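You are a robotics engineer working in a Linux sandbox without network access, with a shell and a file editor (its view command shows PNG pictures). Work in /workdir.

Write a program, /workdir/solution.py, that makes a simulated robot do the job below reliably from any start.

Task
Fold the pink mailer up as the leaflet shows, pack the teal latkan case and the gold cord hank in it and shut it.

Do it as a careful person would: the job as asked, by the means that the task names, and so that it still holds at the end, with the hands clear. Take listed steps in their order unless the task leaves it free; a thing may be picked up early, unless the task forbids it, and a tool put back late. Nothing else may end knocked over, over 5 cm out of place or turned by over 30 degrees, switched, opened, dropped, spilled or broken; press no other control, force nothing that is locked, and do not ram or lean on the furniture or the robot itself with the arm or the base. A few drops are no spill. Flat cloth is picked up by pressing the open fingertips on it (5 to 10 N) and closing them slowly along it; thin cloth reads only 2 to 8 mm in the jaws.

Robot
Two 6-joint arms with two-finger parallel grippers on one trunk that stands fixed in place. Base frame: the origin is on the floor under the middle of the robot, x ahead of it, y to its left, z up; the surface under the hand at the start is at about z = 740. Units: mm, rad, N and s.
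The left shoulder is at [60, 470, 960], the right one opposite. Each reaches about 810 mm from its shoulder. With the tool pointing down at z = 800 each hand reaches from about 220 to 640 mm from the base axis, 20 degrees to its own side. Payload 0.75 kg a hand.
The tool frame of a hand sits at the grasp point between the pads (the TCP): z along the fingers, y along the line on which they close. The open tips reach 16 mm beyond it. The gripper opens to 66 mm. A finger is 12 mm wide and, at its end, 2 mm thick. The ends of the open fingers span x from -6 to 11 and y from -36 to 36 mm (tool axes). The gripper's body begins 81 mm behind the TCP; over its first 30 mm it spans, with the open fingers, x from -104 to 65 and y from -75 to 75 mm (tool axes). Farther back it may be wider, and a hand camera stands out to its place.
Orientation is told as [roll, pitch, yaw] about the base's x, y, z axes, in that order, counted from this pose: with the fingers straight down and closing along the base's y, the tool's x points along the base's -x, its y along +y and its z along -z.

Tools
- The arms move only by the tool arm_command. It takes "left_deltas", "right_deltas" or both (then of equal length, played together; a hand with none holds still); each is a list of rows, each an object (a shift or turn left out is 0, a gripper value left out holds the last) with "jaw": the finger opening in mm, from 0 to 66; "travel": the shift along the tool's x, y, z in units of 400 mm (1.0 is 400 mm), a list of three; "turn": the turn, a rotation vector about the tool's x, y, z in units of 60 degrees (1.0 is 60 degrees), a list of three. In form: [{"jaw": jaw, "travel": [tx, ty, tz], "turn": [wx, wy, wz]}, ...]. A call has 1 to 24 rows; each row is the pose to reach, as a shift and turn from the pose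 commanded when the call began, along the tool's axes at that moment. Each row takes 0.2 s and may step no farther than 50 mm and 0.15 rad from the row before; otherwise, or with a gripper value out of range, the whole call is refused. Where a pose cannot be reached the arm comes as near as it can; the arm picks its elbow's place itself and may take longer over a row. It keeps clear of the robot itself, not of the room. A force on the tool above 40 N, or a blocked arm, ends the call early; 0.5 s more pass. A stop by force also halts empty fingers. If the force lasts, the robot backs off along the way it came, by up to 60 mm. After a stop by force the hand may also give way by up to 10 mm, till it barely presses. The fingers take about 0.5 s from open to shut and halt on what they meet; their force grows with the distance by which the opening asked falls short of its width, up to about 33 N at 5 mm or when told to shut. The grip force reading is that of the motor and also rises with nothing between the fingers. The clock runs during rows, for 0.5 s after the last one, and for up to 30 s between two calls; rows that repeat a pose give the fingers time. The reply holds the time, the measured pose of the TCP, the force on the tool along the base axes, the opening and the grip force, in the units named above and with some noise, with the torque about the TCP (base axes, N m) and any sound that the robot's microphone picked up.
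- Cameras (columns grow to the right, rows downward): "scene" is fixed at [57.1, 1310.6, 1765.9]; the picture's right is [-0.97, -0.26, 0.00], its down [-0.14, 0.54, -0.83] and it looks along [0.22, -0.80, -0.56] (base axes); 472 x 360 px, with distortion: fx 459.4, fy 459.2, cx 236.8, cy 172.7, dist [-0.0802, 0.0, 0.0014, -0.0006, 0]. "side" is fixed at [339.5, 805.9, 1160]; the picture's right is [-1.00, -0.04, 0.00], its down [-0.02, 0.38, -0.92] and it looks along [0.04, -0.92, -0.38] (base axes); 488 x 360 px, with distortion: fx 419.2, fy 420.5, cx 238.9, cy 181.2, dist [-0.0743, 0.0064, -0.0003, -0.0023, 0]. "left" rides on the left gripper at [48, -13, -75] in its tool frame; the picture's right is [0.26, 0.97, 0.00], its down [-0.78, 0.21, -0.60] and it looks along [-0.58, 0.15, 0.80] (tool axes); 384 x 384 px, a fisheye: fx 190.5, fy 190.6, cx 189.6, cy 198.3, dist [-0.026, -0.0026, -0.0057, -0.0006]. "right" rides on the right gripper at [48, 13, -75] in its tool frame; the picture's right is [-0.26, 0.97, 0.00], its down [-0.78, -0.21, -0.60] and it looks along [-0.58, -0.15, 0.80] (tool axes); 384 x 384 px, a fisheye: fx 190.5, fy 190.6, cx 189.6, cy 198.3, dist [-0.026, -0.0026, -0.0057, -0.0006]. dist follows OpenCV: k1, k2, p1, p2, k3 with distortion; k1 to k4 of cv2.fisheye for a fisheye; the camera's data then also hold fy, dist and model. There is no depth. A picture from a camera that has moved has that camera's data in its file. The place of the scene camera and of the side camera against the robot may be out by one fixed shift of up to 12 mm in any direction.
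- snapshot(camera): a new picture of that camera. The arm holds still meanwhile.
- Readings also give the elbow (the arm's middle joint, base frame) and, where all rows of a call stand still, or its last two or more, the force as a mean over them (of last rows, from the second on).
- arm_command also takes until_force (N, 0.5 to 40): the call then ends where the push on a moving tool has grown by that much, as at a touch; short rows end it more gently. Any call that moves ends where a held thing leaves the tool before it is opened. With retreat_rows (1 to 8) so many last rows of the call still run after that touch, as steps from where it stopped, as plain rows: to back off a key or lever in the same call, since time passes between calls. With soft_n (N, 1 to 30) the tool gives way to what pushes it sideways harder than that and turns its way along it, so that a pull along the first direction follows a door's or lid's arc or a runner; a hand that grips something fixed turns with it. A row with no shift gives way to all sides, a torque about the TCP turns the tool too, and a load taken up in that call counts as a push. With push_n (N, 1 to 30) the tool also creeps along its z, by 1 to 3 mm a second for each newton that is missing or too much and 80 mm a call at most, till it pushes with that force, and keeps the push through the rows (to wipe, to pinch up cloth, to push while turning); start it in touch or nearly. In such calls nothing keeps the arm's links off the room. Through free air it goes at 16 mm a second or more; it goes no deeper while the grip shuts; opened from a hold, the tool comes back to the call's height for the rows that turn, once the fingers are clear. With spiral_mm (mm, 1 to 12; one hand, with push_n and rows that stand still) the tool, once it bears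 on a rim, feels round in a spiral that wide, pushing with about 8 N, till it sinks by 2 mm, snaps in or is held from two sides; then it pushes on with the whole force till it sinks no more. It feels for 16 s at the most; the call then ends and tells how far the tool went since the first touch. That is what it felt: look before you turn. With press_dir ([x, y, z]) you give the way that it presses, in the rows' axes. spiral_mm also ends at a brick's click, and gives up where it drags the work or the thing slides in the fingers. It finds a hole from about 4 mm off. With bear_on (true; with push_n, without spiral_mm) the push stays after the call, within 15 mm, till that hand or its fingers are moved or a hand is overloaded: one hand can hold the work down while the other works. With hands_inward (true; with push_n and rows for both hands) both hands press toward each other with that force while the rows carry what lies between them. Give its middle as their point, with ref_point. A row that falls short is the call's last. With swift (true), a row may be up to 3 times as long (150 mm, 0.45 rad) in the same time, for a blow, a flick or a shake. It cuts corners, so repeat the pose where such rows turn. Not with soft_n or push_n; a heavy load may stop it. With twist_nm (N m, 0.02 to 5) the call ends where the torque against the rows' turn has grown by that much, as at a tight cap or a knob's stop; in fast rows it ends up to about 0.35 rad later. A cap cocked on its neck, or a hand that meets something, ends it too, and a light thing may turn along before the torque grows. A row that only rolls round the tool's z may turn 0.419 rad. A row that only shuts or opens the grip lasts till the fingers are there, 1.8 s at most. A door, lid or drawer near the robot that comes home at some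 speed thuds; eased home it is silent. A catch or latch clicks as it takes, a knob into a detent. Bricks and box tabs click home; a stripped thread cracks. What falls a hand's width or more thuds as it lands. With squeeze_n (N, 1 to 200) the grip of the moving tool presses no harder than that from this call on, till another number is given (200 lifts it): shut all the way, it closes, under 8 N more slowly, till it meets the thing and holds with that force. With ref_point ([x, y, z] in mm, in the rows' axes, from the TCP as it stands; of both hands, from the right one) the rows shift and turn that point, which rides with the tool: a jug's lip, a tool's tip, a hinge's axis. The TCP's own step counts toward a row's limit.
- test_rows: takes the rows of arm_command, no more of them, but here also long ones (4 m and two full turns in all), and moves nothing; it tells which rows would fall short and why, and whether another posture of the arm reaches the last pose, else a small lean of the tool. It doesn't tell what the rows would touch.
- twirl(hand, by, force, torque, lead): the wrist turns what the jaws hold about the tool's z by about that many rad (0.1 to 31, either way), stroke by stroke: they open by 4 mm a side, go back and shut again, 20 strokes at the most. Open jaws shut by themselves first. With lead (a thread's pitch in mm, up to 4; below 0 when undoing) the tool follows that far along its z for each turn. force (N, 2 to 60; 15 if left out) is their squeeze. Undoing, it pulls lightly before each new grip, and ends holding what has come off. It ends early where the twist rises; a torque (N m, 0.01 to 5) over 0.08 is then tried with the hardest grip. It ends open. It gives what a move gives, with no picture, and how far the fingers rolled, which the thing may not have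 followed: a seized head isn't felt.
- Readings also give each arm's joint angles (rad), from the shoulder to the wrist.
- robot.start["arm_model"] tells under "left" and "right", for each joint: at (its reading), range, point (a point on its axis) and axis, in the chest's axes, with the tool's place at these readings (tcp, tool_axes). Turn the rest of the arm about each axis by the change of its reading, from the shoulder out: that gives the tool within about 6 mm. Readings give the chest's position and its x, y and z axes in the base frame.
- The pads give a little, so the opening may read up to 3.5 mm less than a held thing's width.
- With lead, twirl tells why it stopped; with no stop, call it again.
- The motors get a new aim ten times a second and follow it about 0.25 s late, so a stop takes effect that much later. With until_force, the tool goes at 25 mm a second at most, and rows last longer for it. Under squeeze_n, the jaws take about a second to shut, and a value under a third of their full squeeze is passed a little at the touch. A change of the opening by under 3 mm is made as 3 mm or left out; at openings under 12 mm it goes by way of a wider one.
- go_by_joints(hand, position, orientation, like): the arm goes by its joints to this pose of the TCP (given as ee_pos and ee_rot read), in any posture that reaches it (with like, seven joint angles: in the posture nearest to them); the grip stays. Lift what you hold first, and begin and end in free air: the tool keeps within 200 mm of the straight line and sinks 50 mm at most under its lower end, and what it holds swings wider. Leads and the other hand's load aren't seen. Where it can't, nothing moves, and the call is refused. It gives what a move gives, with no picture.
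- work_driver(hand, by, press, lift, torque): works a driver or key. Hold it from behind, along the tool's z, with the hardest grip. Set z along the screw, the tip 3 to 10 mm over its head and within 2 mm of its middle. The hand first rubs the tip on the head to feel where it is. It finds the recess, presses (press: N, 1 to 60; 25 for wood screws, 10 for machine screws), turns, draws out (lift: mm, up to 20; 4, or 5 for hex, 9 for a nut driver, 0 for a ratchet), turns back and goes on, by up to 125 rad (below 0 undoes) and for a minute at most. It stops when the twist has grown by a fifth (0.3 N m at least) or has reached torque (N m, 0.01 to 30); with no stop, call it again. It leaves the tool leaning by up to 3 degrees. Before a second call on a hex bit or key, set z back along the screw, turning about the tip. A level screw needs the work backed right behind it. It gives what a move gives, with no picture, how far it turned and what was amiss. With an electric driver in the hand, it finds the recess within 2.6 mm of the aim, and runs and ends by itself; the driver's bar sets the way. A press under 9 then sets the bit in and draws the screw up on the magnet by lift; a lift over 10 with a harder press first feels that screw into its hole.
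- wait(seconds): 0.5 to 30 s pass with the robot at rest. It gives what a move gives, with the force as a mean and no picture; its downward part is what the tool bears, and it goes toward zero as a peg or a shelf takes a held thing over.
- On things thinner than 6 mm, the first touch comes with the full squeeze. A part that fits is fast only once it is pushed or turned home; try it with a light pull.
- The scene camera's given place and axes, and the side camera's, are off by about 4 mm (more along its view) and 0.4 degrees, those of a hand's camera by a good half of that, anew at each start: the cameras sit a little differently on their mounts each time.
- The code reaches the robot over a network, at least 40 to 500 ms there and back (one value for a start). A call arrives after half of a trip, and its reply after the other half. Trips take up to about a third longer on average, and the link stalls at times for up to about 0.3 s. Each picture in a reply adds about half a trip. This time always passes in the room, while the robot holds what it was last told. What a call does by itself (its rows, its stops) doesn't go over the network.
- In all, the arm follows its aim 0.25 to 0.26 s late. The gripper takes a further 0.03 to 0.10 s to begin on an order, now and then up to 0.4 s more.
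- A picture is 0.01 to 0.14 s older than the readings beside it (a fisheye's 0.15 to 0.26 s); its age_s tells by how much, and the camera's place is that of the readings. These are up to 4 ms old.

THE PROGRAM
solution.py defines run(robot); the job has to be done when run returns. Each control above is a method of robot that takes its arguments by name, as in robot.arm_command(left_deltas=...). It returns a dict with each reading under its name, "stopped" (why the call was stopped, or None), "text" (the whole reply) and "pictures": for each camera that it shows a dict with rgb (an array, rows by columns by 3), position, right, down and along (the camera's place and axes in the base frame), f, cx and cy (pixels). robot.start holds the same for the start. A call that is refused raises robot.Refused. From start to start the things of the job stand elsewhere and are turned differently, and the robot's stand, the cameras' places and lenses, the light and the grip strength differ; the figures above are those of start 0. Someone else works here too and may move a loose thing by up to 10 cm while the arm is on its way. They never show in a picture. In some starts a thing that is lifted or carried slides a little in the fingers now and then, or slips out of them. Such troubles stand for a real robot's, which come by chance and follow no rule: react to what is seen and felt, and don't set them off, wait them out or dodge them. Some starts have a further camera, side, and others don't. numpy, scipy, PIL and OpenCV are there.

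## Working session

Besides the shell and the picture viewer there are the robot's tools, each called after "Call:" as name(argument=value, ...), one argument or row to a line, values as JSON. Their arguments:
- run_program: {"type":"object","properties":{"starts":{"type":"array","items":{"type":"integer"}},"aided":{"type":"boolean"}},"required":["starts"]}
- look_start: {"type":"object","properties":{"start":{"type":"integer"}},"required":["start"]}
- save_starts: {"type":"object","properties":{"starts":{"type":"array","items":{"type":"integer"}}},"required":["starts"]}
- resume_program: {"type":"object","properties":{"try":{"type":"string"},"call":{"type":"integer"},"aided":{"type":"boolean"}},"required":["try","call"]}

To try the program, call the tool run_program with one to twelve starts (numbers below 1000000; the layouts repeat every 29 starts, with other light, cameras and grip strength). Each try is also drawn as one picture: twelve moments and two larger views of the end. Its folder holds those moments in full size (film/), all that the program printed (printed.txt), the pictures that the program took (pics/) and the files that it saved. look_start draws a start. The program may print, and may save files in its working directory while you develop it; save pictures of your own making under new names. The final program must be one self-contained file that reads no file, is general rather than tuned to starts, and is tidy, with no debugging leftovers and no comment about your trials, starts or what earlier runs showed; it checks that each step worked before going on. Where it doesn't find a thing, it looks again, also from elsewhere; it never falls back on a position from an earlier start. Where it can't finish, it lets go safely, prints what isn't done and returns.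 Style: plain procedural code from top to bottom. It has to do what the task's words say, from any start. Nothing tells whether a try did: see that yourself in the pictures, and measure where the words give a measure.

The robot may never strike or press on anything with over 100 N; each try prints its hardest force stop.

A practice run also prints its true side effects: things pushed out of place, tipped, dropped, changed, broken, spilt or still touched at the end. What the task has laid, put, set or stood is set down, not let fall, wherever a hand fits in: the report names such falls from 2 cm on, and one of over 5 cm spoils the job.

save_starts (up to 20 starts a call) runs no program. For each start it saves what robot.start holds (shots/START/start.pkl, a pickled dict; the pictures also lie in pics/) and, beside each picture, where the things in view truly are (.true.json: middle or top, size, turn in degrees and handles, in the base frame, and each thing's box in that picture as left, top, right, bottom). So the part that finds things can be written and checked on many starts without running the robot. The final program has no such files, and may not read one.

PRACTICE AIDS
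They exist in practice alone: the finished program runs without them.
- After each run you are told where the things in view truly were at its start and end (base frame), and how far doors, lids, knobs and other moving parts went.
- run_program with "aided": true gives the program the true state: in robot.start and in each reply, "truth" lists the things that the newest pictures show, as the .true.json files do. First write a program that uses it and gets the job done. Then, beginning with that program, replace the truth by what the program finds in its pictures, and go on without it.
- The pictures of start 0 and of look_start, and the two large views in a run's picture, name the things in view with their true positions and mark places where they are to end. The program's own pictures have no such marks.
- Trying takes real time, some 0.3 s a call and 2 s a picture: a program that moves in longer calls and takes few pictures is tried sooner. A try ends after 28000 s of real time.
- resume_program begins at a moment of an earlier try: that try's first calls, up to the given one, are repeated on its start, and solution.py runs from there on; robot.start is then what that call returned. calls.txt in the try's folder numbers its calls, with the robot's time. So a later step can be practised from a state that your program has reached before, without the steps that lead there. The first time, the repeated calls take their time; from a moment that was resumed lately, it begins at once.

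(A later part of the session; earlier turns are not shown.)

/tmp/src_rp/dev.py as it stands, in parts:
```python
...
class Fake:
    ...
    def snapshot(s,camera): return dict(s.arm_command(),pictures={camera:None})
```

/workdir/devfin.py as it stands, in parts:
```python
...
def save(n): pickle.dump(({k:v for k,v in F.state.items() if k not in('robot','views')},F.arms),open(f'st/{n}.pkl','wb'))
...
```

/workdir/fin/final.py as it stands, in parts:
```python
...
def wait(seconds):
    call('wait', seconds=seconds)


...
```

```bash
cd /workdir && cat fin/d.py; cp solution.py sol_102.py
```

```text
# ---------------------------------------------------------------------------------------------
# The side walls. Each rolls over the ears, and the two tabs of its inner wall click into the base.

INNER_CREASE = Crease(6, 160, 0, 63)
LOCKED = {'front wall': 89.3, 'back wall': 89.4, **{
    part(side, name): value for side in SIDES for name, value in (
        ('outer wall', 89.6), ('wall top', 89), ('inner wall', 91), ('front ear', 89.5),
        ('back ear', 89.5))}}


def side_wall(side):
    return [part(side, name) for name in ('outer wall', 'wall top', 'inner wall')]


def inner_rise(side):
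    """The angle between the inner wall and the outer one."""
    return angle(part(side, 'wall top')) + angle(part(side, 'inner wall'))


def lift_inner_wall(side):
    place(360, 3, slack=1.5, spot=SIDE_SPOT)
    park(side)
    held = pin(-side, 12, 34, out=18, push=(0, -2, -16))
    lift_edge(side, part(side, 'inner wall'), INNER_CREASE, 59)
    move(side, beside(INNER_CREASE, (77, 100)))
    unpin(-side, held)


def on_outer_wall(v, z, out, jaw, down=0, inward=0, step=6):
    """The inner fingertip on the outer wall, so that the other finger is outside the inner wall."""
    return Pose(INNER_CREASE.u, v, z, 0, out, 0, jaw, -1, step, (0, -inward, -down))


def crease_wall_tops():
    """Both hands stand the inner walls up and squeeze them over, each bracing the other."""
    place(360, 3, slack=1.5, spot=SIDE_SPOT)
    firsts = [int(np.clip(inner_rise(side) - 12, 8, 72)) // 4 * 4 for side in SIDES]
    sweeps = [sweep(INNER_CREASE, first, 76, 24) for first in firsts]
    move_both(*[approach(INNER_CREASE, first, poses[0]) for first, poses in zip(firsts, sweeps)])
    move_both(*[poses[::2] + poses[-1:] for poses in sweeps])
    move(BOTH, on_outer_wall(143, 25, 8, 28), on_outer_wall(143, 8, 8, 28),
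         on_outer_wall(143, 4, 8, 28, step=3),
         *[on_outer_wall(v, 4, 8, 21, inward=inward)
           for v, inward in ((143, 2), (142, 4), (141, 6), (141, 6))])
    for side in SIDES:
        assume({part(side, 'inner wall'): 60, part(side, 'wall top'): 14})
    see()
    move(BOTH, on_outer_wall(141.5, 2.8, 6, 21, down=14, inward=6))
    move(BOTH, *[on_outer_wall(142, 2.8, out, jaw, 15, inward) for out, jaw, inward in (
        (4, 20, 6), (-3, 19, 7), (-10, 18, 10), (-17, 15, 14), (-23, 12, 18)) for _ in range(4)])
    wait(20)
    move(BOTH, on_outer_wall(142, 2.8, -23, 14, 10), on_outer_wall(140, 2.8, -15, 28, 6),
         on_outer_wall(138, 3, -5, 44, 2), on_outer_wall(136, 8, 2, 54))
    move(BOTH, on_outer_wall(136, 30, 5, 56, step=15), on_outer_wall(136, 100, 5, 56, step=25))
    for side in SIDES:
        assume({part(side, 'inner wall'): 6})
        expect({part(side, 'wall top'): 72})


def at_inner_wall(rise, outer, jaw=0, along=38, force=0, step=8):
    """The fingers across the inner wall, with the outer wall at this angle."""
    slope = min(max(rise, outer + 62), 116)
    v, z = (93.3, HALF) + 63 * ray(outer) + along * ray(slope)
    return Pose(-34, v, z, -12, 90 - slope, 0, jaw, 0, step, (0, *force * ray(outer + 90)))


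def crease_outer_wall(side):
    """Take the upright inner wall as a handle and pull the outer wall up with it."""
    rise = np.clip(inner_rise(side), 78, 95)
    move(side, at_inner_wall(rise, 0, 44, 125, step=25), at_inner_wall(rise, 0, 44, 75, step=25),
         at_inner_wall(rise, 0, 44))
    move(side, *[at_inner_wall(rise, 0)] * 4)
    move(side, *[at_inner_wall(rise, outer, force=3) for outer in range(4, 81, 4)])
    wait(10)
    move(side, *[at_inner_wall(rise, outer) for outer in np.linspace(80, 44, 6)],
         *[at_inner_wall(rise, 44, 40)] * 3, at_inner_wall(rise, 44, 40, 80, step=15))
    move(side, *TOP_VIEW)
    expect({part(side, 'outer wall'): 43})


def crease_left_outer_wall():
    place(360, 3, slack=2, spot=SIDE_SPOT)
    park(LEFT)
    held = pin(RIGHT, 12, 34, out=18, push=(0, -2, -15))
    crease_outer_wall(LEFT)
    unpin(RIGHT, held)


def outside_wall(away, z, out, jaw, step=6):
    """The outer fingertip this far outside the side wall's crease."""
    return Pose(-30, 93.3 + away, z, np.interp(out, [5, 20], [-12, -8]), out, 0, jaw, 1, step)


def roll_wall(side):
    """Straddle the side wall, push it upright and hook its inner wall down into the box."""
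    move(side, outside_wall(110, 90, 45, 60, 25), outside_wall(88, 32, 45, 60, 20),
         outside_wall(44, 31, 45, 60, 8))
    move(side, outside_wall(30, 40, 45, 60), outside_wall(12, 45, 45, 60),
         outside_wall(3.5, 44, 45, 60))
    move(side, outside_wall(3.5, 38, 38, 62), outside_wall(3.5, 33, 30, 62),
         outside_wall(3.5, 32, 22, 62))
    move(side, *[outside_wall(np.interp(jaw, [20, 56], [1.5, 3]), 32, 22, jaw)
                 for jaw in range(56, 27, -4)])
    assume(dict(zip(side_wall(side), (90, 80, 80))))


def astride(out, jaw, ask, down=0, z=28, u=-20, fore=-20):
    """The fingers deep astride a side wall, the outer one against it."""
    return Pose(u, 94.8, z, fore, out, 0, jaw, 1, 6, (0, 0, -down), ask)


def pinch_wall(side):
    """Squeeze the inner wall against the outer one, following it with the hand as it gives."""
    move(side, astride(22, 32, 32, z=32, u=-36, fore=-9),
         astride(12, 32, 32, z=32, u=-34, fore=-13), astride(4, 33, 33, z=29, u=-26, fore=-18),
         astride(-4, 34, 34, z=26))
    move(side, *[astride(-5, 28, 24, 2, z=24)] * 2, *[astride(-6, 23, 14, 2, z=24)] * 2)
    for _ in range(14):
        move(side, *[astride(-6, max(opening(side) - 4, 10), 0, 2, z=24)] * 4)
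        if opening(side) < 11:
            break
    else:
        raise Trouble('the inner wall does not fold in')
    move(side, *[astride(-5, 10, 0, z=26)] * 2)
    assume({**dict(zip(side_wall(side), (90, 85, 95))),
            part(side, 'front ear'): 90, part(side, 'back ear'): 90})


def slacken(out):
    """Poses that loosen the pinch on a side wall and lean the hand outward on it."""
    return [*[astride(-4, 10, 9.5)] * 3, astride(out, 10, 9.5)]


def click_home(side):
    """Work the pinched wall inward and down, stroke by stroke, until both tabs have clicked."""
    for stroke in range(6):
        move(side, *slacken(5))
        move(side, *[astride(5, 10, 0)] * 4,
             *[astride(-6, 10, 0, down=4 if stroke < 3 else 6, z=27)] * 2)
        if state['clicks'] >= 2:
            return


OFF_WALL = Pose(-40, 110, 130, -15, 10, jaw=30)


def take_wall(side, down=0):
    move(side, OFF_WALL, astride(5, 14, 30, z=72, u=-34), astride(0, 14, 30))
    move(side, *[astride(-1, 10, 0)] * 4, astride(-1, 10, 0, down))
    require_grip(side, 6, 12, 'the side wall')


def leave_wall(side):
    move(side, *[astride(0, 10, 9.5)] * 3, astride(3, 18, 30))
    move(side, astride(5, 18, 30, z=60, u=-32), OFF_WALL)


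def at_rim(lean, jaw, down=0, z=54, step=8):
    """The fingers across the top of a locked side wall, leaning away from the lid."""
    return Pose(-31 - lean / 60 * (z - 54), 90, z, -lean, 0, 0, jaw, 0, step,
                (0, -down / 10, -down))


def take_rim(side, lean=38, down=12):
    move(side, Pose(-70, 170, 150, -15, 10, jaw=30), at_rim(lean, 30, z=90, step=25),
         at_rim(lean, 30))
    move(side, *[at_rim(lean, 0)] * 4, at_rim(lean, 0, down))
    require_grip(side, 6, 12, 'the side wall')


def leave_rim(side, lean=38):
    move(side, *[at_rim(lean, 30)] * 3, at_rim(lean, 30, z=75),
         Pose(-50, 135, 85, -lean, 4, jaw=30), Pose(-60, 160, 115, -10, 10, jaw=30))


def shift_box(x, y):
    """Slide the box, by its left wall, to where the hands work well."""
    for _ in range(3):
        start = state['box']
        if (np.abs(start[:3] - [x, y, 0]) < [14, 20, .12]).all():
            return
        take_rim(LEFT, 24, 0)
        state['box'] = np.array([x, y, 0, start[3]])
        go(LEFT, *[way_for(LEFT, at_rim(24, 0), box)
                   for box in np.linspace(start, state['box'], 9)[1:]])
        leave_rim(LEFT, 24)
        look()


def hold_back_wall(side, grip):
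    """Hold the back wall upright, so that the side wall can close over its ear."""
    wall = 91
    raise_back_wall(side, grip, wall, push=12)
    expect({'back wall': 88})
    for _ in range(3):
        see()
        error = 88.5 - angle('back wall')
        if abs(error) < 1.5:
            return
        wall += error
        go(side, at_back_ear(side, grip, wall, push=12))
        expect({'back wall': 88.5})


def lock_left_wall():
    if angle('left outer wall') > 84:
        take_wall(LEFT)
        click_home(LEFT)
    else:
        grip = (60, -179)
        park(RIGHT, 0, -90, -179)
        hold_back_wall(RIGHT, grip)
        roll_wall(LEFT)
        pinch_wall(LEFT)
        click_home(LEFT)
        move(LEFT, *slacken(3))
        move(LEFT, *[astride(3, 10, 0)] * 4)
        leave_back_wall(RIGHT, grip, 91)
        park(RIGHT, -179, -90, 0)
    leave_wall(LEFT)
    assume({'front wall': 89})
    expect({'back wall': 89, 'left outer wall': 90})


def lock_right_wall():
    """The left hand holds the box by the wall that is already locked."""
    shift_box(366, 3)
    take_wall(LEFT, down=8)
    see()
    if angle('right outer wall') > 84:
        take_wall(RIGHT)
    else:
        if angle('right outer wall') < 30:
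            crease_outer_wall(RIGHT)
            see()
            require('right outer wall', 30)
        roll_wall(RIGHT)
        pinch_wall(RIGHT)
    click_home(RIGHT)
    leave_wall(BOTH)
    expect({'right outer wall': 90})


def lock_sides():
    for side in SIDES:
        inner = part(side, 'inner wall')
        achieve(f'the {inner} is not lifted', lambda: inner_rise(side) >= LIFTED,
                lambda attempt: lift_inner_wall(side), [inner])
    achieve('the wall tops are not creased',
            lambda: min(angle('left wall top'), angle('right wall top')) > 45,
            lambda attempt: crease_wall_tops(), side_wall(LEFT) + side_wall(RIGHT))
    achieve('the left outer wall is not creased', lambda: angle('left outer wall') > 30,
            lambda attempt: crease_left_outer_wall(), side_wall(LEFT))
    for side, lock in ((LEFT, lock_left_wall), (RIGHT, lock_right_wall)):
        state['clicks'] = 0
        achieve(f'the {HAND[side]} side wall is not locked',
                lambda: state['clicks'] >= 2 and angle(part(side, 'outer wall')) > 84,
                lambda attempt: lock(), ['back wall'] + side_wall(side))
    state['locked'] = LOCKED
    look()


# ---------------------------------------------------------------------------------------------
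# Packing. The things go one on the other toward the back wall, clear of the lid's flap.

PACKING_LEAN = 22.5  # keeps the hand off the open lid
STANDING_BY = Pose(-20, 200, 175, -10, 20, jaw=66)
OUT_OF_BOX = Pose(-30, 170, 140, -10, 5, spin=-45, jaw=52)


def in_mailer(thing):
    """The misfit and the place (u, v) of the thing as last seen in the mailer, or None."""
    found = [(blob.misfit, *in_box([blob.x, blob.y, 0])[:2]) for view in state['views']
             for blob in blobs(view, thing, state['box'][3] + thing['bed'])]
    return min(((misfit, u, v) for misfit, u, v in found
                if misfit < 5 and abs(u) < 45 and abs(v) < 75), default=None)


def is_packed(thing):
    seen = in_mailer(thing)
    return seen and (thing.get('nudged') or seen[0] < 2.2 and abs(seen[2]) < 20)


def nudge(thing, u, v):
    """Push a thing that rests on a side wall inward, so that it slides down flat."""
    side = LEFT if v > 0 else RIGHT
    outside = Pose(np.clip(u, 0, 22), 135, 130, -PACKING_LEAN, spin=-90)
    move(-side, STANDING_BY)
    move(side, Pose(-30, 200, 150, -10, 5, spin=-45), outside, outside._replace(z=70),
         outside._replace(v=50, z=70, step=6), outside._replace(v=40), OUT_OF_BOX)
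    thing['nudged'] = True


def over_bed(thing, v, back, jaw=0, step=15):
    """The hand that holds the thing, this far back along its fingers from where it lets go."""
    z = thing['bed'] + thing['height'] - GRIP_DEPTH + 13
    return Pose(thing['u'] - back * ray(PACKING_LEAN)[1], v, z + back * ray(PACKING_LEAN)[0],
                -PACKING_LEAN, 0, -90, jaw, 0, step)


def pack(thing):
    seen = in_mailer(thing)
    if seen:
        nudge(thing, *seen[1:])
        return
    shift_box(370, 3)
    x, y, yaw = grab(thing)
    side = thing['side']
    move(-side, STANDING_BY)
    for leg in ([over_table(x, y, 40, yaw, jaw=0, step=10)],
                [over_table(x, y, 120, yaw, jaw=0),
                 way_for(side, Pose(-30, 220, 130, -PACKING_LEAN / 2, spin=-90))],
                [way_for(side, over_bed(thing, 0, 115, step=25))]):
        go(side, *leg)
        if not holds(side):
            raise Trouble('it has slipped out of the fingers')
    offset = offset_in_hand(thing)
    if abs(offset) > 25:
        raise Trouble('it has slid in the fingers')
    v = -side * offset * aim(side).axes[1, 0]
    move(side, over_bed(thing, v, 100), over_bed(thing, v, 15), over_bed(thing, v, 0, step=5),
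         over_bed(thing, v, 0))
    if where(side).point[2] - aim(side).point[2] > 8:
        raise Trouble('it does not go down')
    state['carrying'] = None
    move(side, *[over_bed(thing, v, 0, 52)] * 3, squeeze_n=200)
    move(side, over_bed(thing, v, 15, 52, step=5), over_bed(thing, v, 115, 52), OUT_OF_BOX,
         OUT_OF_BOX._replace(fore=0, out=10, spin=0))


def pack_things():
    for thing in state['things']:
        achieve(f'the {thing["name"]} is not packed', lambda: is_packed(thing),
                lambda attempt: pack(thing))


# ---------------------------------------------------------------------------------------------
# Shutting. The wings and the flap are creased first, and go inside the walls as the lid comes down.

LID_HINGE, LID_LENGTH = np.array([56.5, 64.3]), 109.6  # the hinge as (u, z)
TUCKED = 113  # the flap's angle at which it clears the front wall


def at_front_wall(z, jaw, down=0, step=25, back=0):
    return Pose(-57 - back, 22 + .23 * (z - 42), z, -1, 13, 90, jaw, 0, step, (0, 0, -down))


OFF_FRONT = Pose(-75, 190, 130, 0, 10, spin=90, jaw=30)


def take_front_wall(side):
    move(side, OFF_FRONT._replace(spin=0), OFF_FRONT, at_front_wall(100, 30, back=20),
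         at_front_wall(80, 30), at_front_wall(42, 30, step=12))
    move(side, *[at_front_wall(42, 0)] * 4, at_front_wall(42, 0, down=8))


def leave_front_wall(side):
    move(side, *[at_front_wall(43, 26)] * 3, at_front_wall(80, 26, step=15),
         at_front_wall(100, 26, back=20), OFF_FRONT, OFF_FRONT._replace(z=140, spin=0, jaw=40))


def at_wing(wing, jaw, z=137, step=8, off=0):
    """The fingers across a wing of the upright lid that stands at this angle."""
    u, v = (56.5, 82) + 38 * ray(wing + 90) + off * ray(wing)
    return Pose(u, v, z, spin=wing - 90, jaw=jaw, step=step)


def pushing_wing(wing, jaw=40):
    """The outer fingertip behind a wing that is bent past the square."""
    over = np.interp(wing, [85, 140], [0, 1])
    pose = at_wing(wing, jaw, 135, off=np.interp(wing, [85, 150], [HALF, 6]))
    return pose._replace(fore=-22 * over, out=9.9 * over, spin=5 - 20 * over, finger=1)


def fold_wing(side, attempt):
    name = part(side, 'wing')
    shift_box(376, 3)
    take_front_wall(-side)
    see()
    first = np.clip(angle(name), 0, 80)
    move(side, Pose(-20, 190, 190, out=5, jaw=40), Pose(56.5, 190, 185, spin=-90, jaw=40),
         at_wing(first, 40, 185, 15), at_wing(first, 40))
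    move(side, *[at_wing(first, 0)] * 4)
    require_grip(side, 1, 4, 'the wing')
    move(side, *[at_wing(wing, 0)._replace(spin=wing - 90 + min(wing - first, 10))
                 for wing in np.arange(85, first, -5)[::-1]])
    move(side, *[pushing_wing(85, jaw) for jaw in (10, 20, 30, 40)],
         *[pushing_wing(wing) for wing in np.linspace(90, 166, 10)])
    wait(15 + 5 * attempt)
    off = at_wing(85, 40, 135, off=12)._replace(spin=5, finger=1)
    move(side, *[pushing_wing(wing) for wing in np.linspace(166, 85, 6)], off,
         off._replace(z=185, step=15), Pose(-30, 170, 190, out=10, jaw=40))
    expect({name: 91})
    leave_front_wall(-side)


def at_lid(at, lean, jaw, finger=0, down=0, step=8, v=35, out=14):
    """The left hand's fingertip at (u, z), with the fingers closing along u."""
    axes = box_axes() @ turned(y=-lean) @ turned(x=-out) @ turned(z=-90) @ DOWN
    return Way(on_box(at[0], v, at[1]) - axes @ fingertip(finger, jaw), axes, jaw, step,
               np.array([0, 0, -down]))


def on_lid(lid, along):
    """(u, z) of the lid's outer face, this far from its hinge."""
    return LID_HINGE + along * ray(90 + lid) + HALF * ray(lid)


def on_flap(lid, flap, along, off=HALF):
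    """(u, z) of the flap's outer face, this far from its crease."""
    return (LID_HINGE + LID_LENGTH * ray(90 + lid) + along * ray(90 + lid + flap)
            + off * ray(lid + flap))


def go_over_lid():
    move(LEFT, Pose(-40, 190, 200, 0, 10, -90, 40), Pose(10, 110, 250, -5, 14, -90, 40))


def at_flap(lid, flap, jaw, along=28, step=8):
    return at_lid(on_flap(lid, flap, along, 0), lid + flap, jaw, step=step, v=41 + .3 * along,
                  out=19)


def crease_flap(attempt):
    shift_box(378, 3)
    lid, first = max(angle('lid'), 0), angle('flap')
    take_rim(RIGHT)
    go_over_lid()
    go(LEFT, at_flap(lid, first, 40, 72, 20), at_flap(lid, first, 40))
    go(LEFT, *[at_flap(lid, first, 0)] * 4)
    require_grip(LEFT, 1, 5, 'the flap')
    assume({'flap': 96})
    go(LEFT, *[at_flap(lid, flap, 0) for flap in np.linspace(first, 96 - lid, 12)[1:]])
    wait(15 + 5 * attempt)
    expect({'lid': lid, 'flap': 54})
    go(LEFT, *[at_flap(lid, flap, 0) for flap in np.linspace(96 - lid, 60, 5)[1:]],
       *[at_flap(lid, 60, 34)] * 3, at_flap(lid, 56, 34, 80, 15), at_flap(lid, 30, 34, 90, 15))
    move(LEFT, Pose(-40, 190, 220, 0, 10, -90, 40), Pose(-30, 190, 200, 0, 10, -45, 40))
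    leave_rim(RIGHT)


def spanning(lid, flap, down=0):
    """One fingertip on the lid and one on the flap, so that they keep the flap at this angle."""
    span = on_lid(lid, 88) - on_flap(lid, flap, 37)
    return at_lid(on_lid(lid, 88), np.degrees(np.arctan2(span[1], span[0])), np.hypot(*span), 1,
                  down, 6)


def pushing_flap(lid, flap, along=37, step=8):
    return at_lid(on_flap(lid, flap, along), lid + np.interp(flap, [30, 90, 120], [8, 0, -6]),
                  np.interp(flap, [90, 120], [62, 44]), -1,
                  np.interp(flap, [40, 70, 100, 120], [0, 3, 3, 0]), step)


def span_flap(lid):
    """Bend the flap under the lid and keep it there between the fingers."""
    flap = angle('flap')
    if flap < 70:
        first = max(flap - 22, 15)
        go(LEFT, pushing_flap(lid, first, 72, 15),
           *[pushing_flap(lid, a) for a in np.linspace(first, 90, 8)])
        assume({'flap': 120})
        go(LEFT, *[pushing_flap(lid, a) for a in np.linspace(100, TUCKED, 4)],
           *[spanning(lid, TUCKED)] * 3)
    else:
        point, axes = spanning(lid, flap)[:2]
        go(LEFT, Way(point - 70 * axes[:, 2], axes, 66), Way(point, axes, 66, 8),
           *[spanning(lid, a) for a in np.linspace(flap, TUCKED + 4, 6)],
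           *[spanning(lid, TUCKED + 4)] * 2)
    expect({'lid': lid, 'flap': 115})
    see()
    require('flap', 100)


def on_rim(z, down=0, step=25):
    """The shut fingers on top of a side wall, out of the way of the lid."""
    return Pose(-36, 90.3 + .5 * (z - 66), z, out=33, step=step, push=(0, 0, -down))


def press_rim():
    move(RIGHT, on_rim(115), on_rim(75), on_rim(66, step=4), on_rim(66, down=13))


def tip_lid(lid):
    """Bring the lid down as far as the right hand's grip on the side wall leaves it room."""
    assume({'lid': 34})
    go(LEFT, *[spanning(a, TUCKED, np.interp(a - lid, [0, 6], [0, 2]))
               for a in np.linspace(lid, 38, 12)])
    leave_rim(RIGHT)
    press_rim()
    expect({'lid': 36, 'flap': 122})
    see()
    require('flap', 100, 142)
    require('lid', 25)


def left_fingertip():
    now = where(LEFT)
    return in_box(now.point + now.axes @ fingertip(1, opening(LEFT)))


def lower_lid():
    """Steer the flap in behind the front wall, let it go and press the lid home."""
    u, z = left_fingertip()[::2] - LID_HINGE
    along, first = np.hypot(u, z), np.degrees(np.arctan2(-u, z)) + 1
    fingers = box_axes().T @ where(LEFT).axes[:, 2]
    lean, jaw = np.degrees(np.arctan2(fingers[0], -fingers[2])), arms[LEFT]['jaw']
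    if angle('flap') < 115:
        jaw -= max(3.2, .6 * (118 - angle('flap')))

    def pressing(lid, down, lean=6, jaw=60):
        return at_lid(on_lid(lid, along), lean, jaw, 1, down, 6)

    assume({'lid': 68})
    go(LEFT, *[pressing(lid, 2, lean + lid - first, jaw) for lid in np.linspace(first, 69, 8)])
    assume({'flap': 100})
    go(LEFT, pressing(69, 2, 28, 42), pressing(70, 2, 16, 50), pressing(72, 2))
    assume({'lid': 90, 'flap': 90})
    go(LEFT, *[pressing(lid, 3) for lid in (80, 80, 85, 85, 88, 88, 90, 90)],
       *[pressing(90, 10)] * 3)
    state['flush'] = left_fingertip()[2] < 68
    go(LEFT, pressing(90, 0), pressing(80, 0))
    move(LEFT, Pose(-20, 35, 130, 0, 10, -90, 60), Pose(-20, 200, 160, 0, 10, -45, 60))
    move(RIGHT, on_rim(68), on_rim(130))


def press_lid():
    over = Pose(-34, 10, 150, out=10)
    touch = over._replace(z=LID_HINGE[1] + HALF)
    move(LEFT, over, over._replace(z=95), touch._replace(step=4),
         *[touch._replace(push=(0, 0, -14))] * 4)
    state['flush'] = left_fingertip()[2] < 68
    move(LEFT, over._replace(z=70), over)


def shut_lid(attempt):
    lid = max(angle('lid'), 0)
    if lid > 72:
        press_lid()
    elif lid < 25:
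        shift_box(378, 3)
        take_rim(RIGHT)
        go_over_lid()
        span_flap(lid)
        tip_lid(lid)
        lower_lid()
    else:
        press_rim()
        go_over_lid()
        span_flap(lid)
        lower_lid()
    expect({'lid': 91, 'flap': 89})


def lid_stays_down():
    """Look along the lid from low at the side, where a small gap shows."""
    higher = Pose(-40, 165, 110, out=30, spin=90, jaw=66)
    go_above(TOP_VIEW[0])
    park(LEFT, 0, 90)
    move(LEFT, higher, higher._replace(v=125, z=36, out=45))
    expect({'lid': angle('lid')})
    see()
    move(LEFT, higher)
    park(LEFT, 90, 0)
    return angle('lid') > 85


def shut_mailer():
    for side in SIDES:
        wing = part(side, 'wing')
        achieve(f'the {wing} is not folded', lambda: angle(wing) > 78,
                lambda attempt: fold_wing(side, attempt), [wing], LID_VIEW)
    achieve('the flap is not creased', lambda: angle('flap') > 45, crease_flap,
            ['lid', 'flap'], LID_VIEW)
    achieve('the lid is not shut', lambda: angle('lid') > 72 and state['flush'], shut_lid,
            ['lid', 'flap'], LID_VIEW)
    wait(5)
    achieve('the lid does not stay down', lid_stays_down, shut_lid, ['lid', 'flap'], LID_VIEW, 2)


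# ---------------------------------------------------------------------------------------------
# The job

def begin(robot):
    state.clear()
    state.update(robot=robot, reading=robot.start, clicks=0,
                 box=np.array([330, 0, 0, TABLE + HALF]), angles=dict.fromkeys(HINGES, 0.),
                 unsure=set(), locked={}, gauged=False, flush=False,
                 views=[], things=[dict(thing) for thing in THINGS], carrying=None, load=None)
    for side in SIDES:
        set_up_arm(side)


def give_up(reason, undone):
    print(f'Stopped: {reason}. Not done: {"; ".join(undone)}.')
    try:
        let_go()
    except Exception as trouble:
        print(f'The hands may not be clear: {trouble}.')


def run(robot):
    undone = ['folding the mailer up', 'packing the case and the hank', 'shutting the mailer']
    begin(robot)
    try:
        survey()
        make_room()
        achieve('the hands are not gauged', lambda: state['gauged'], lambda attempt: gauge())
        raise_ends()
        make_room()
        lock_sides()
        undone.pop(0)
        pack_things()
        undone.pop(0)
        shut_mailer()
        go_above(CLEAR)
    except Exception as reason:
        give_up(reason, undone)
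        return
    print('The mailer is folded, packed and shut.')
```

```bash
cd /workdir/runs/102_start124 && ls; cat printed.txt; grep -n "" calls.txt | sed -n '370,440p' | cut -c1-170; ls pics | sed -n '1,400p' | grep png | tr '\n' ' ' | tail -c 2500
```

```text
calls.txt
film
film.png
pics
printed.txt
solution.py
The mailer is folded, packed and shut.
370:370 803.6 s snapshot
371:371 804.8 s arm_command
372:372 806.1 s wait
373:373 806.3 s snapshot
374:374 806.7 s snapshot
375:375 810.8 s arm_command
376:376 812.0 s wait
377:377 812.2 s snapshot
378:378 814.1 s arm_command
379:379 815.4 s wait
380:380 815.6 s snapshot
381:381 817.1 s arm_command
382:382 818.3 s arm_command
383:383 819.5 s wait
384:384 819.8 s snapshot
385:385 821.9 s arm_command
386:386 824.7 s arm_command
387:387 825.9 s wait
388:388 826.1 s snapshot
389:389 827.8 s arm_command
390:390 829.3 s arm_command
391:391 833.7 s arm_command
392:392 836.2 s arm_command
393:393 837.5 s wait
394:394 837.8 s snapshot
395:395 841.4 s arm_command
396:396 842.9 s arm_command
397:397 846.5 s arm_command
398:398 850.1 s arm_command
399:399 851.4 s arm_command
400:400 852.7 s wait
401:401 852.9 s snapshot
402:402 853.3 s snapshot
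403:403 857.0 s arm_command
404:404 858.3 s wait
405:405 858.5 s snapshot
406:406 860.2 s arm_command
407:407 861.4 s wait
408:408 861.6 s snapshot
409:409 863.1 s arm_command
410:410 864.3 s arm_command
411:411 865.6 s wait
412:412 865.8 s snapshot
413:413 867.9 s arm_command
414:414 870.8 s arm_command
415:415 872.1 s wait
416:416 872.3 s snapshot
417:417 874.0 s arm_command
418:418 875.6 s arm_command
419:419 880.3 s arm_command
420:420 882.9 s arm_command
421:421 884.1 s wait
422:422 884.4 s snapshot
423:423 888.3 s arm_command
424:424 890.2 s arm_command
425:425 892.0 s arm_command
426:426 895.6 s arm_command
427:427 899.1 s arm_command
428:428 900.5 s arm_command
429:429 901.7 s wait
430:430 901.9 s snapshot
431:431 902.3 s snapshot
432:432 904.5 s arm_command
433:433 910.0 s arm_command
434:434 915.6 s arm_command
435:435 918.2 s arm_command
436:436 919.4 s wait
437:437 919.7 s snapshot
438:438 920.1 s snapshot
439:439 924.2 s arm_command
440:440 926.1 s arm_command
000_left.png 000_right.png 000_scene.png 000_side.png 006_left.png 007_right.png 011_left.png 012_right.png 016_left.png 017_right.png 021_left.png 025_right.png 028_right.png 032_right.png 037_right.png 042_right.png 050_right.png 053_left.png 054_right.png 062_left.png 063_right.png 071_left.png 072_right.png 076_left.png 077_right.png 081_left.png 082_right.png 086_left.png 087_right.png 091_left.png 092_right.png 101_left.png 102_right.png 105_left.png 106_right.png 115_left.png 116_right.png 128_left.png 129_right.png 137_left.png 138_right.png 149_left.png 151_right.png 158_left.png 159_right.png 175_left.png 176_right.png 182_left.png 183_right.png 201_left.png 202_right.png 217_left.png 218_right.png 225_left.png 226_right.png 241_left.png 242_right.png 257_left.png 258_right.png 261_left.png 264_right.png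 267_left.png 268_right.png 275_left.png 276_right.png 284_left.png 285_right.png 290_left.png 291_right.png 299_left.png 300_right.png 305_left.png 306_right.png 311_left.png 312_right.png 322_left.png 323_right.png 337_left.png 338_right.png 345_left.png 346_right.png 349_left.png 350_right.png 353_left.png 354_right.png 385_left.png 386_right.png 390_left.png 391_right.png 400_left.png 401_right.png 421_left.png 422_right.png 425_left.png 426_right.png 429_left.png 432_left.png 436_left.png 440_left.png 447_left.png 454_left.png 455_right.png 458_right.png 461_right.png 465_right.png 469_right.png 476_right.png 484_left.png 485_right.png 491_left.png 492_right.png 500_left.png 501_right.png 506_left.png 507_right.png 520_left.png 521_right.png 524_left.png 525_right.png 530_left.png 531_right.png 544_left.png 545_right.png 548_left.png 549_right.png 563_left.png 564_right.png 567_left.png 568_right.png 575_left.png 576_right.png 582_left.png 583_right.png 593_left.png 594_right.png 597_left.png 598_right.png 605_left.png 606_right.png 
```

```bash
cd /workdir/runs/102_start124 && python -c "
from PIL import Image
ns=['447_left','454_left','455_right','458_right','461_right','465_right','469_right','476_right','484_left','485_right','491_left','492_right']
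W=Image.new('RGB',(384*4,384*3))
for i,n in enumerate(ns):
    W.paste(Image.open('pics/'+n+'.png'),((i%4)*384,(i//4)*384))
W.save('/workdir/v/m124.png')
"
```

```text
(no output)
```

View /workdir/v/m124.png

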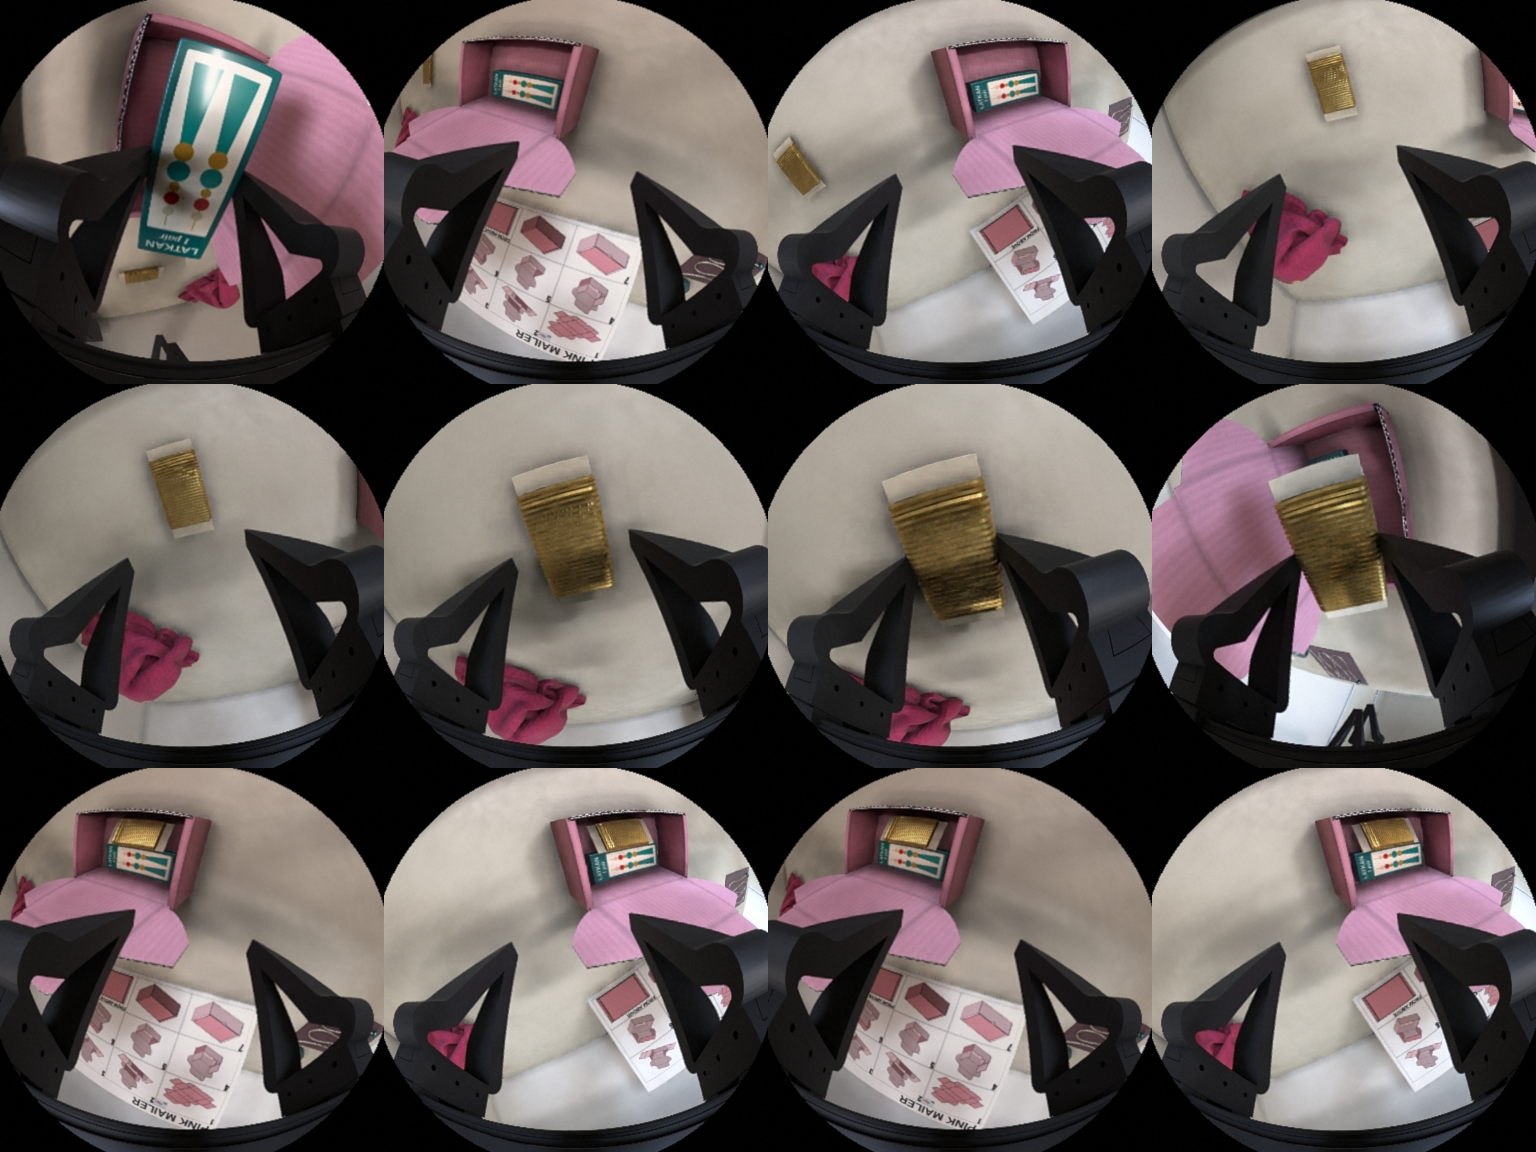

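```bash
cd /workdir && cat > solution.py <<'EOF'
def run(robot):
    print(robot.start['text'])
    robot.snapshot(camera='right')
    print(robot.wait(seconds=.5)['text'])
EOF
sed -n 1,80p devfin.py; grep -n "" runs/102_start119/calls.txt | sed -n '30,110p' | cut -d: -f2 | tr '\n' ';'
```

```text
# dev wrapper round fin/final.py: logs every call (log.txt) and keeps states (st/) and shots (shots/)
import sys,os,pickle,inspect,traceback,glob; sys.path.insert(0,'/workdir/fin')
import numpy as np, final as F
np.set_printoptions(precision=1,suppress=True,linewidth=200)
SKIP={'call','send','play','go','go_both','move','move_both','wait','take_shot','take_shots','take_views','f','<lambda>','achieve','run','<module>','<listcomp>','main'}
T={}; said={}
def stack(): return '<'.join([x.function for x in inspect.stack(0) if x.filename.endswith('final.py') and x.function not in SKIP][:3])
def short(n): return ''.join(w[0].upper() if w in('left','right') else w[:4] for w in n.replace('pink mailer ','').split() if w!='wall')
class Log:
    def __init__(s,r,n=0): s.r=r; s.n=n; s.start=r.start; s.Refused=r.Refused
    def __getattr__(s,k):
        def f(**kw):
            save(s.n); r=getattr(s.r,k)(**kw); s.n+=1; t=r.get('truth') or []
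            for x in (t['things'] if isinstance(t,dict) else t): T[x['name']]=x
            if k=='snapshot':
                pickle.dump(dict(cam=r['pictures'][kw['camera']],name=kw['camera'],tag=stack(),truth=dict(T)),open(f'shots/{s.n}.pkl','wb')); return r
            o=f'#{s.n} {stack()}'
            if k!='wait':
                for sd in F.SIDES:
                    h=F.HAND[sd]; a=F.arms[sd]; rows=kw.get(h+'_deltas')
                    if rows and not any(np.abs(x['travel']).max()>1e-6 for x in rows) and abs(r[h+'_grip_width']-F.opening(sd))<1: continue
                    p,R=F.tool_pose(a,np.array(r[h+'_joint angles'])[F.JOINTS]+a['offset']); o+=f' {h[0]}{F.in_box(p+R@F.fingertip(0,0)).round().astype(int)} e{(p-F.aim(sd).point).round().astype(int)} F{np.round(r[h+"_force"]).astype(int)} j{r[h+"_grip_width"]}'
            for n,x in T.items():
                if 'now' in x and abs(x['now']-said.get(n,0))>=2: said[n]=x['now']; o+=f' {short(n)}={x["now"]:.0f}'
            o+=' '+' '.join(l[:110] for l in r['text'].split('\n') if l.startswith('heard') or 'out of reach' in l)+(r['stopped'] or '')[:80]; print(o); return r
        return f
def save(n): pickle.dump(({k:v for k,v in F.state.items() if k not in('robot','views')},F.arms),open(f'st/{n}.pkl','wb'))
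def hook(name,after):
    g=getattr(F,name)
    def f(*a,**k): r=g(*a,**k); after(r,*a); return r
    setattr(F,name,f)
def tracked(r,views,box,angles,unsure,*_): print(f'  track fit {r[2]:.2f}',r[0][:3]*[1,1,57.3],' '.join(f'{short(n)}~{r[1][n]:.0f}' for n in unsure))
hook('track',tracked); hook('spy',lambda r,*a:print('  spy',r and np.array(r))); hook('offset_in_hand',lambda r,*a:print('  offset',r)); hook('in_mailer',lambda r,*a:print('  in mailer',r and np.array(r)))
hook('give_up',lambda r,e,*a:print(''.join(traceback.format_exception(e))))
def main(robot,job=None,resume=None):
    for d in('st','shots'): os.makedirs(d,exist_ok=True)
    sys.stdout=open('log.txt','w',buffering=1); r=Log(robot,resume[1] if resume else 0)
    try:
        if resume:
            s,a=pickle.load(open(f'/workdir/runs/{resume[0]}/st/{resume[1]}.pkl','rb')); F.state.update(s,robot=r,views=[]); F.arms.update(a)
        (job or F.run)(r)
    except Exception: print(traceback.format_exc())
    sys.stdout=sys.__stdout__; print(*[l[:200] for l in open('log.txt') if l.startswith(('So far','Stopped','The ','Trace'))],r.n)
30 34.4 s arm_command;31 35.6 s wait;32 35.7 s snapshot;33 37.4 s arm_command;34 38.5 s wait;35 38.6 s snapshot;36 40.2 s arm_command;37 41.4 s wait;38 41.5 s snapshot;39 44.4 s arm_command;40 45.5 s wait;41 45.6 s snapshot;42 47.9 s arm_command;43 49.0 s wait;44 49.2 s snapshot;45 51.4 s arm_command;46 52.5 s wait;47 52.7 s snapshot;48 54.9 s arm_command;49 56.0 s wait;50 56.1 s snapshot;51 58.4 s arm_command;52 59.5 s wait;53 59.6 s snapshot;54 60.9 s arm_command;55 62.0 s wait;56 62.1 s snapshot;57 63.6 s arm_command;58 64.7 s wait;59 64.9 s snapshot;60 67.2 s arm_command;61 68.3 s wait;62 68.5 s snapshot;63 70.3 s arm_command;64 71.4 s wait;65 71.5 s snapshot;66 73.4 s arm_command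;67 74.5 s wait;68 74.7 s snapshot;69 76.1 s arm_command;70 77.2 s wait;71 77.3 s snapshot;72 78.6 s arm_command;73 79.6 s arm_command;74 80.7 s wait;75 80.8 s snapshot;76 82.7 s arm_command;77 86.0 s arm_command;78 87.1 s wait;79 87.3 s snapshot;80 88.5 s arm_command;81 91.8 s arm_command;82 94.2 s arm_command;83 96.3 s arm_command;84 97.5 s wait;85 97.6 s snapshot;86 99.5 s arm_command;87 100.7 s wait;88 100.8 s snapshot;89 103.7 s arm_command;90 104.8 s wait;91 104.9 s snapshot;92 105.1 s snapshot;93 108.3 s arm_command;94 110.8 s arm_command;95 114.2 s arm_command;96 116.5 s arm_command;97 117.3 s go_by_joints;98 119.7 s arm_command;99 120.5 s go_by_joints;100 121.4 s arm_command;101 122.6 s arm_command;102 123.7 s wait;103 123.8 s snapshot;104 124.0 s snapshot;105 127.2 s arm_command;106 130.1 s arm_command;107 131.9 s arm_command;108 133.4 s arm_command;109 134.5 s wait;110 134.6 s snapshot;
```

Call:
resume_program(
  try="102_start124",
  call=423,
  aided=true,
)

```text
start 124: the program ran to its end; ended at 890 s after 2 calls; force stops 0; side effects: gold cord hank was let fall 3 cm into its place; picture: runs/103_start124/film.png
truly, at the start (base frame, mm): pink mailer middle [328.0, 90.0, 741.0], turned -57.0 degrees; teal latkan case middle [362.0, 410.0, 749.0], turned -111.0 degrees; pink mailer inside top [331.0, 92.0, 743.0], turned -57.0 degrees; gold cord hank middle [302.0, -224.0, 748.0], turned -73.0 degrees; pink mailer left lid wing middle [418.0, 273.0, 741.0], turned to 0.0 degrees (shut 90.0, open 0.0); pink mailer lid middle [474.0, 185.0, 741.0], turned to -0.0 degrees (shut 90.0, open 0.0); pink mailer tuck flap middle [544.0, 230.0, 741.0], turned to -0.0 degrees (shut 90.0, open 0.0); pink mailer left back ear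 middle [338.0, 234.0, 741.0], turned to 0.0 degrees (shut 90.0, open 0.0); pink mailer right front ear middle [317.0, -53.0, 741.0], turned to -0.0 degrees (shut 90.0, open 0.0); pink mailer back wall middle [402.0, 138.0, 741.0], turned to -0.0 degrees (shut 90.0, open 0.0); pink mailer front wall middle [254.0, 43.0, 741.0], turned to 0.0 degrees (shut 90.0, open 0.0); pink mailer right outer wall middle [395.0, -15.0, 741.0], turned to -0.0 degrees (shut 90.0, open 0.0); pink mailer right wall top middle [414.0, -44.0, 741.0], turned to 0.0 degrees (shut 90.0, open 0.0); pink mailer right inner wall middle [433.0, -73.0, 741.0], turned to 0.0 degrees (shut 90.0, open 0.0); pink mailer left outer wall middle [260.0, 195.0, 741.0], turned to -0.0 degrees (shut 90.0, open 0.0); pink mailer right lid wing middle [532.0, 96.0, 741.0], turned to 0.0 degrees (shut 90.0, open 0.0)
truly, at the end (base frame, mm): pink mailer middle [359.0, 11.0, 741.0], turned -94.0 degrees; teal latkan case middle [383.0, 12.0, 752.0], turned 177.0 degrees; pink mailer inside top [363.0, 11.0, 743.0], turned -94.0 degrees; gold cord hank middle [369.0, 10.0, 769.0], turned -5.0 degrees; pink mailer back wall middle [416.0, 7.0, 773.0], turned to 89.6 degrees (shut 90.0, open 0.0); pink mailer front wall middle [303.0, 15.0, 773.0], turned to 89.2 degrees (shut 90.0, open 0.0); pink mailer lid middle [417.0, 7.0, 859.0], turned to -0.4 degrees (shut 90.0, open 0.0); pink mailer left wall top middle [366.0, 101.0, 805.0], turned to 86.4 degrees (shut 90.0, open 0.0); pink mailer left inner wall middle [365.0, 98.0, 774.0], turned to 94.0 degrees (shut 90.0, open 0.0); pink mailer right wall top middle [353.0, -79.0, 805.0], turned to 83.2 degrees (shut 90.0, open 0.0); pink mailer left outer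 wall middle [366.0, 104.0, 773.0], turned to 89.6 degrees (shut 90.0, open 0.0); pink mailer right inner wall middle [353.0, -75.0, 774.0], turned to 96.1 degrees (shut 90.0, open 0.0); pink mailer left back ear middle [397.0, 99.0, 772.0], turned to 89.5 degrees (shut 90.0, open 0.0); pink mailer right outer wall middle [353.0, -82.0, 773.0], turned to 89.6 degrees (shut 90.0, open 0.0); pink mailer right back ear middle [385.0, -81.0, 772.0], turned to 89.5 degrees (shut 90.0, open 0.0); pink mailer right front ear middle [321.0, -77.0, 772.0], turned to 89.5 degrees (shut 90.0, open 0.0)
truly, parts that move: pink mailer left lid wing turns from 90 (shut) to 0 (open) degrees: 0 at the start, -0.2 to 0.1 on the way, -0.2 at the end; pink mailer lid turns from 90 (shut) to 0 (open) degrees: -0 at the start, -1.4 to -0 on the way, -0.4 at the end; pink mailer tuck flap turns from 90 (shut) to 0 (open) degrees: -0 at the start, -0 to -0 on the way, -0 at the end; pink mailer left back ear turns from 90 (shut) to 0 (open) degrees: 0 at the start, 0 to 172 on the way, 89.5 at the end; pink mailer right front ear turns from 90 (shut) to 0 (open) degrees: -0 at the start, -13.3 to 148.5 on the way, 89.5 at the end; pink mailer back wall turns from 90 (shut) to 0 (open) degrees: -0 at the start, -0 to 90 on the way, 89.6 at the end; pink mailer front wall turns from 90 (shut) to 0 (open) degrees: 0 at the start, 0 to 141.3 on the way, 89.2 at the end; pink mailer right outer wall turns from 90 (shut) to 0 (open) degrees: -0 at the start, -0.2 to 90.4 on the way, 89.6 at the end
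t: 888.3
left_ee_pos: [353.1, 219.5, 926.2]
left_ee_rot: [-0.299, -0.206, -0.121]
left_force: [1.4, -0.2, 0.7]
left_moment: [0.1, 0.06, -0.02]
left_grip_width: 65.8
left_finger_force: 0.1
left_joint angles: [0.623, 0.002, 0.0, 2.08, 0.241, 0.752, 0.319]
left_elbow: [109.1, 435.0, 1260.0]
right_ee_pos: [362.3, 19.1, 805.4]
right_ee_rot: [-0.428, -0.003, 1.536]
right_force: [-1.0, -1.4, -0.2]
right_moment: [-0.02, -0.05, 0.01]
right_grip_width: 0.0
right_finger_force: 16.0
right_joint angles: [1.15, 0.855, 0.0, 1.147, -0.466, 1.021, -0.162]
right_elbow: [168.0, -228.0, 1111.9]
left joints allow a turn about the tool's z of: [3.316, -2.618]
right joints allow a turn about the tool's z of: [3.142, -2.793]
chest position: [-0.1, -0.1, 959.9]
chest axes: [[1.0, 0.0, 0.0], [0.0, 1.0, 0.0], [0.0, 0.0, 1.0]]
stopped in row 9 (right hand): the held thing left the tool; the commanded pose is now the measured one
t: 889.9
left_ee_pos: [353.0, 219.6, 926.1]
left_ee_rot: [-0.299, -0.206, -0.121]
left_force: [0.5, -0.4, 0.5]
left_mean force: [0.57, -0.59, 0.84]
left_moment: [0.08, 0.08, -0.03]
left_grip_width: 65.8
left_finger_force: 0.0
left_joint angles: [0.623, 0.002, 0.0, 2.08, 0.243, 0.75, 0.319]
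left_elbow: [109.1, 435.0, 1260.0]
right_ee_pos: [362.4, 19.2, 805.5]
right_ee_rot: [-0.428, -0.003, 1.536]
right_force: [0.2, -0.1, -0.4]
right_mean force: [-0.47, -0.51, 0.44]
right_moment: [-0.04, -0.02, -0.01]
right_grip_width: 0.0
right_finger_force: 15.8
right_joint angles: [1.15, 0.855, 0.0, 1.145, -0.466, 1.019, -0.162]
right_elbow: [168.0, -228.0, 1111.9]
chest position: [-0.1, -0.1, 959.9]
chest axes: [[1.0, 0.0, 0.0], [0.0, 1.0, 0.0], [0.0, 0.0, 1.0]]
```

```bash
cd /workdir && cp sol_102.py solution.py && ls runs/102_start119/pics | grep png | head -36 | tr '\n' ' ' && python -c "
from PIL import Image, ImageDraw
import os
d='runs/102_start119/pics/'
ns=[n for n in sorted(os.listdir(d)) if n.endswith('png')][10:34]
W=Image.new('RGB',(256*6,256*4))
for i,n in enumerate(ns):
    im=Image.open(d+n).resize((256,256)); ImageDraw.Draw(im).text((2,2),n,fill='yellow'); W.paste(im,((i%6)*256,(i//6)*256))
W.save('v/m119.png')
"
```

```text
000_left.png 000_right.png 000_scene.png 000_side.png 006_left.png 007_right.png 010_left.png 011_right.png 015_left.png 016_right.png 020_left.png 023_left.png 027_left.png 030_left.png 034_right.png 037_left.png 041_left.png 044_right.png 048_left.png 051_right.png 055_left.png 058_left.png 062_right.png 065_left.png 069_left.png 072_left.png 076_left.png 079_left.png 083_left.png 087_left.png 092_left.png 100_left.png 104_right.png 108_left.png 109_right.png 123_left.png 
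```

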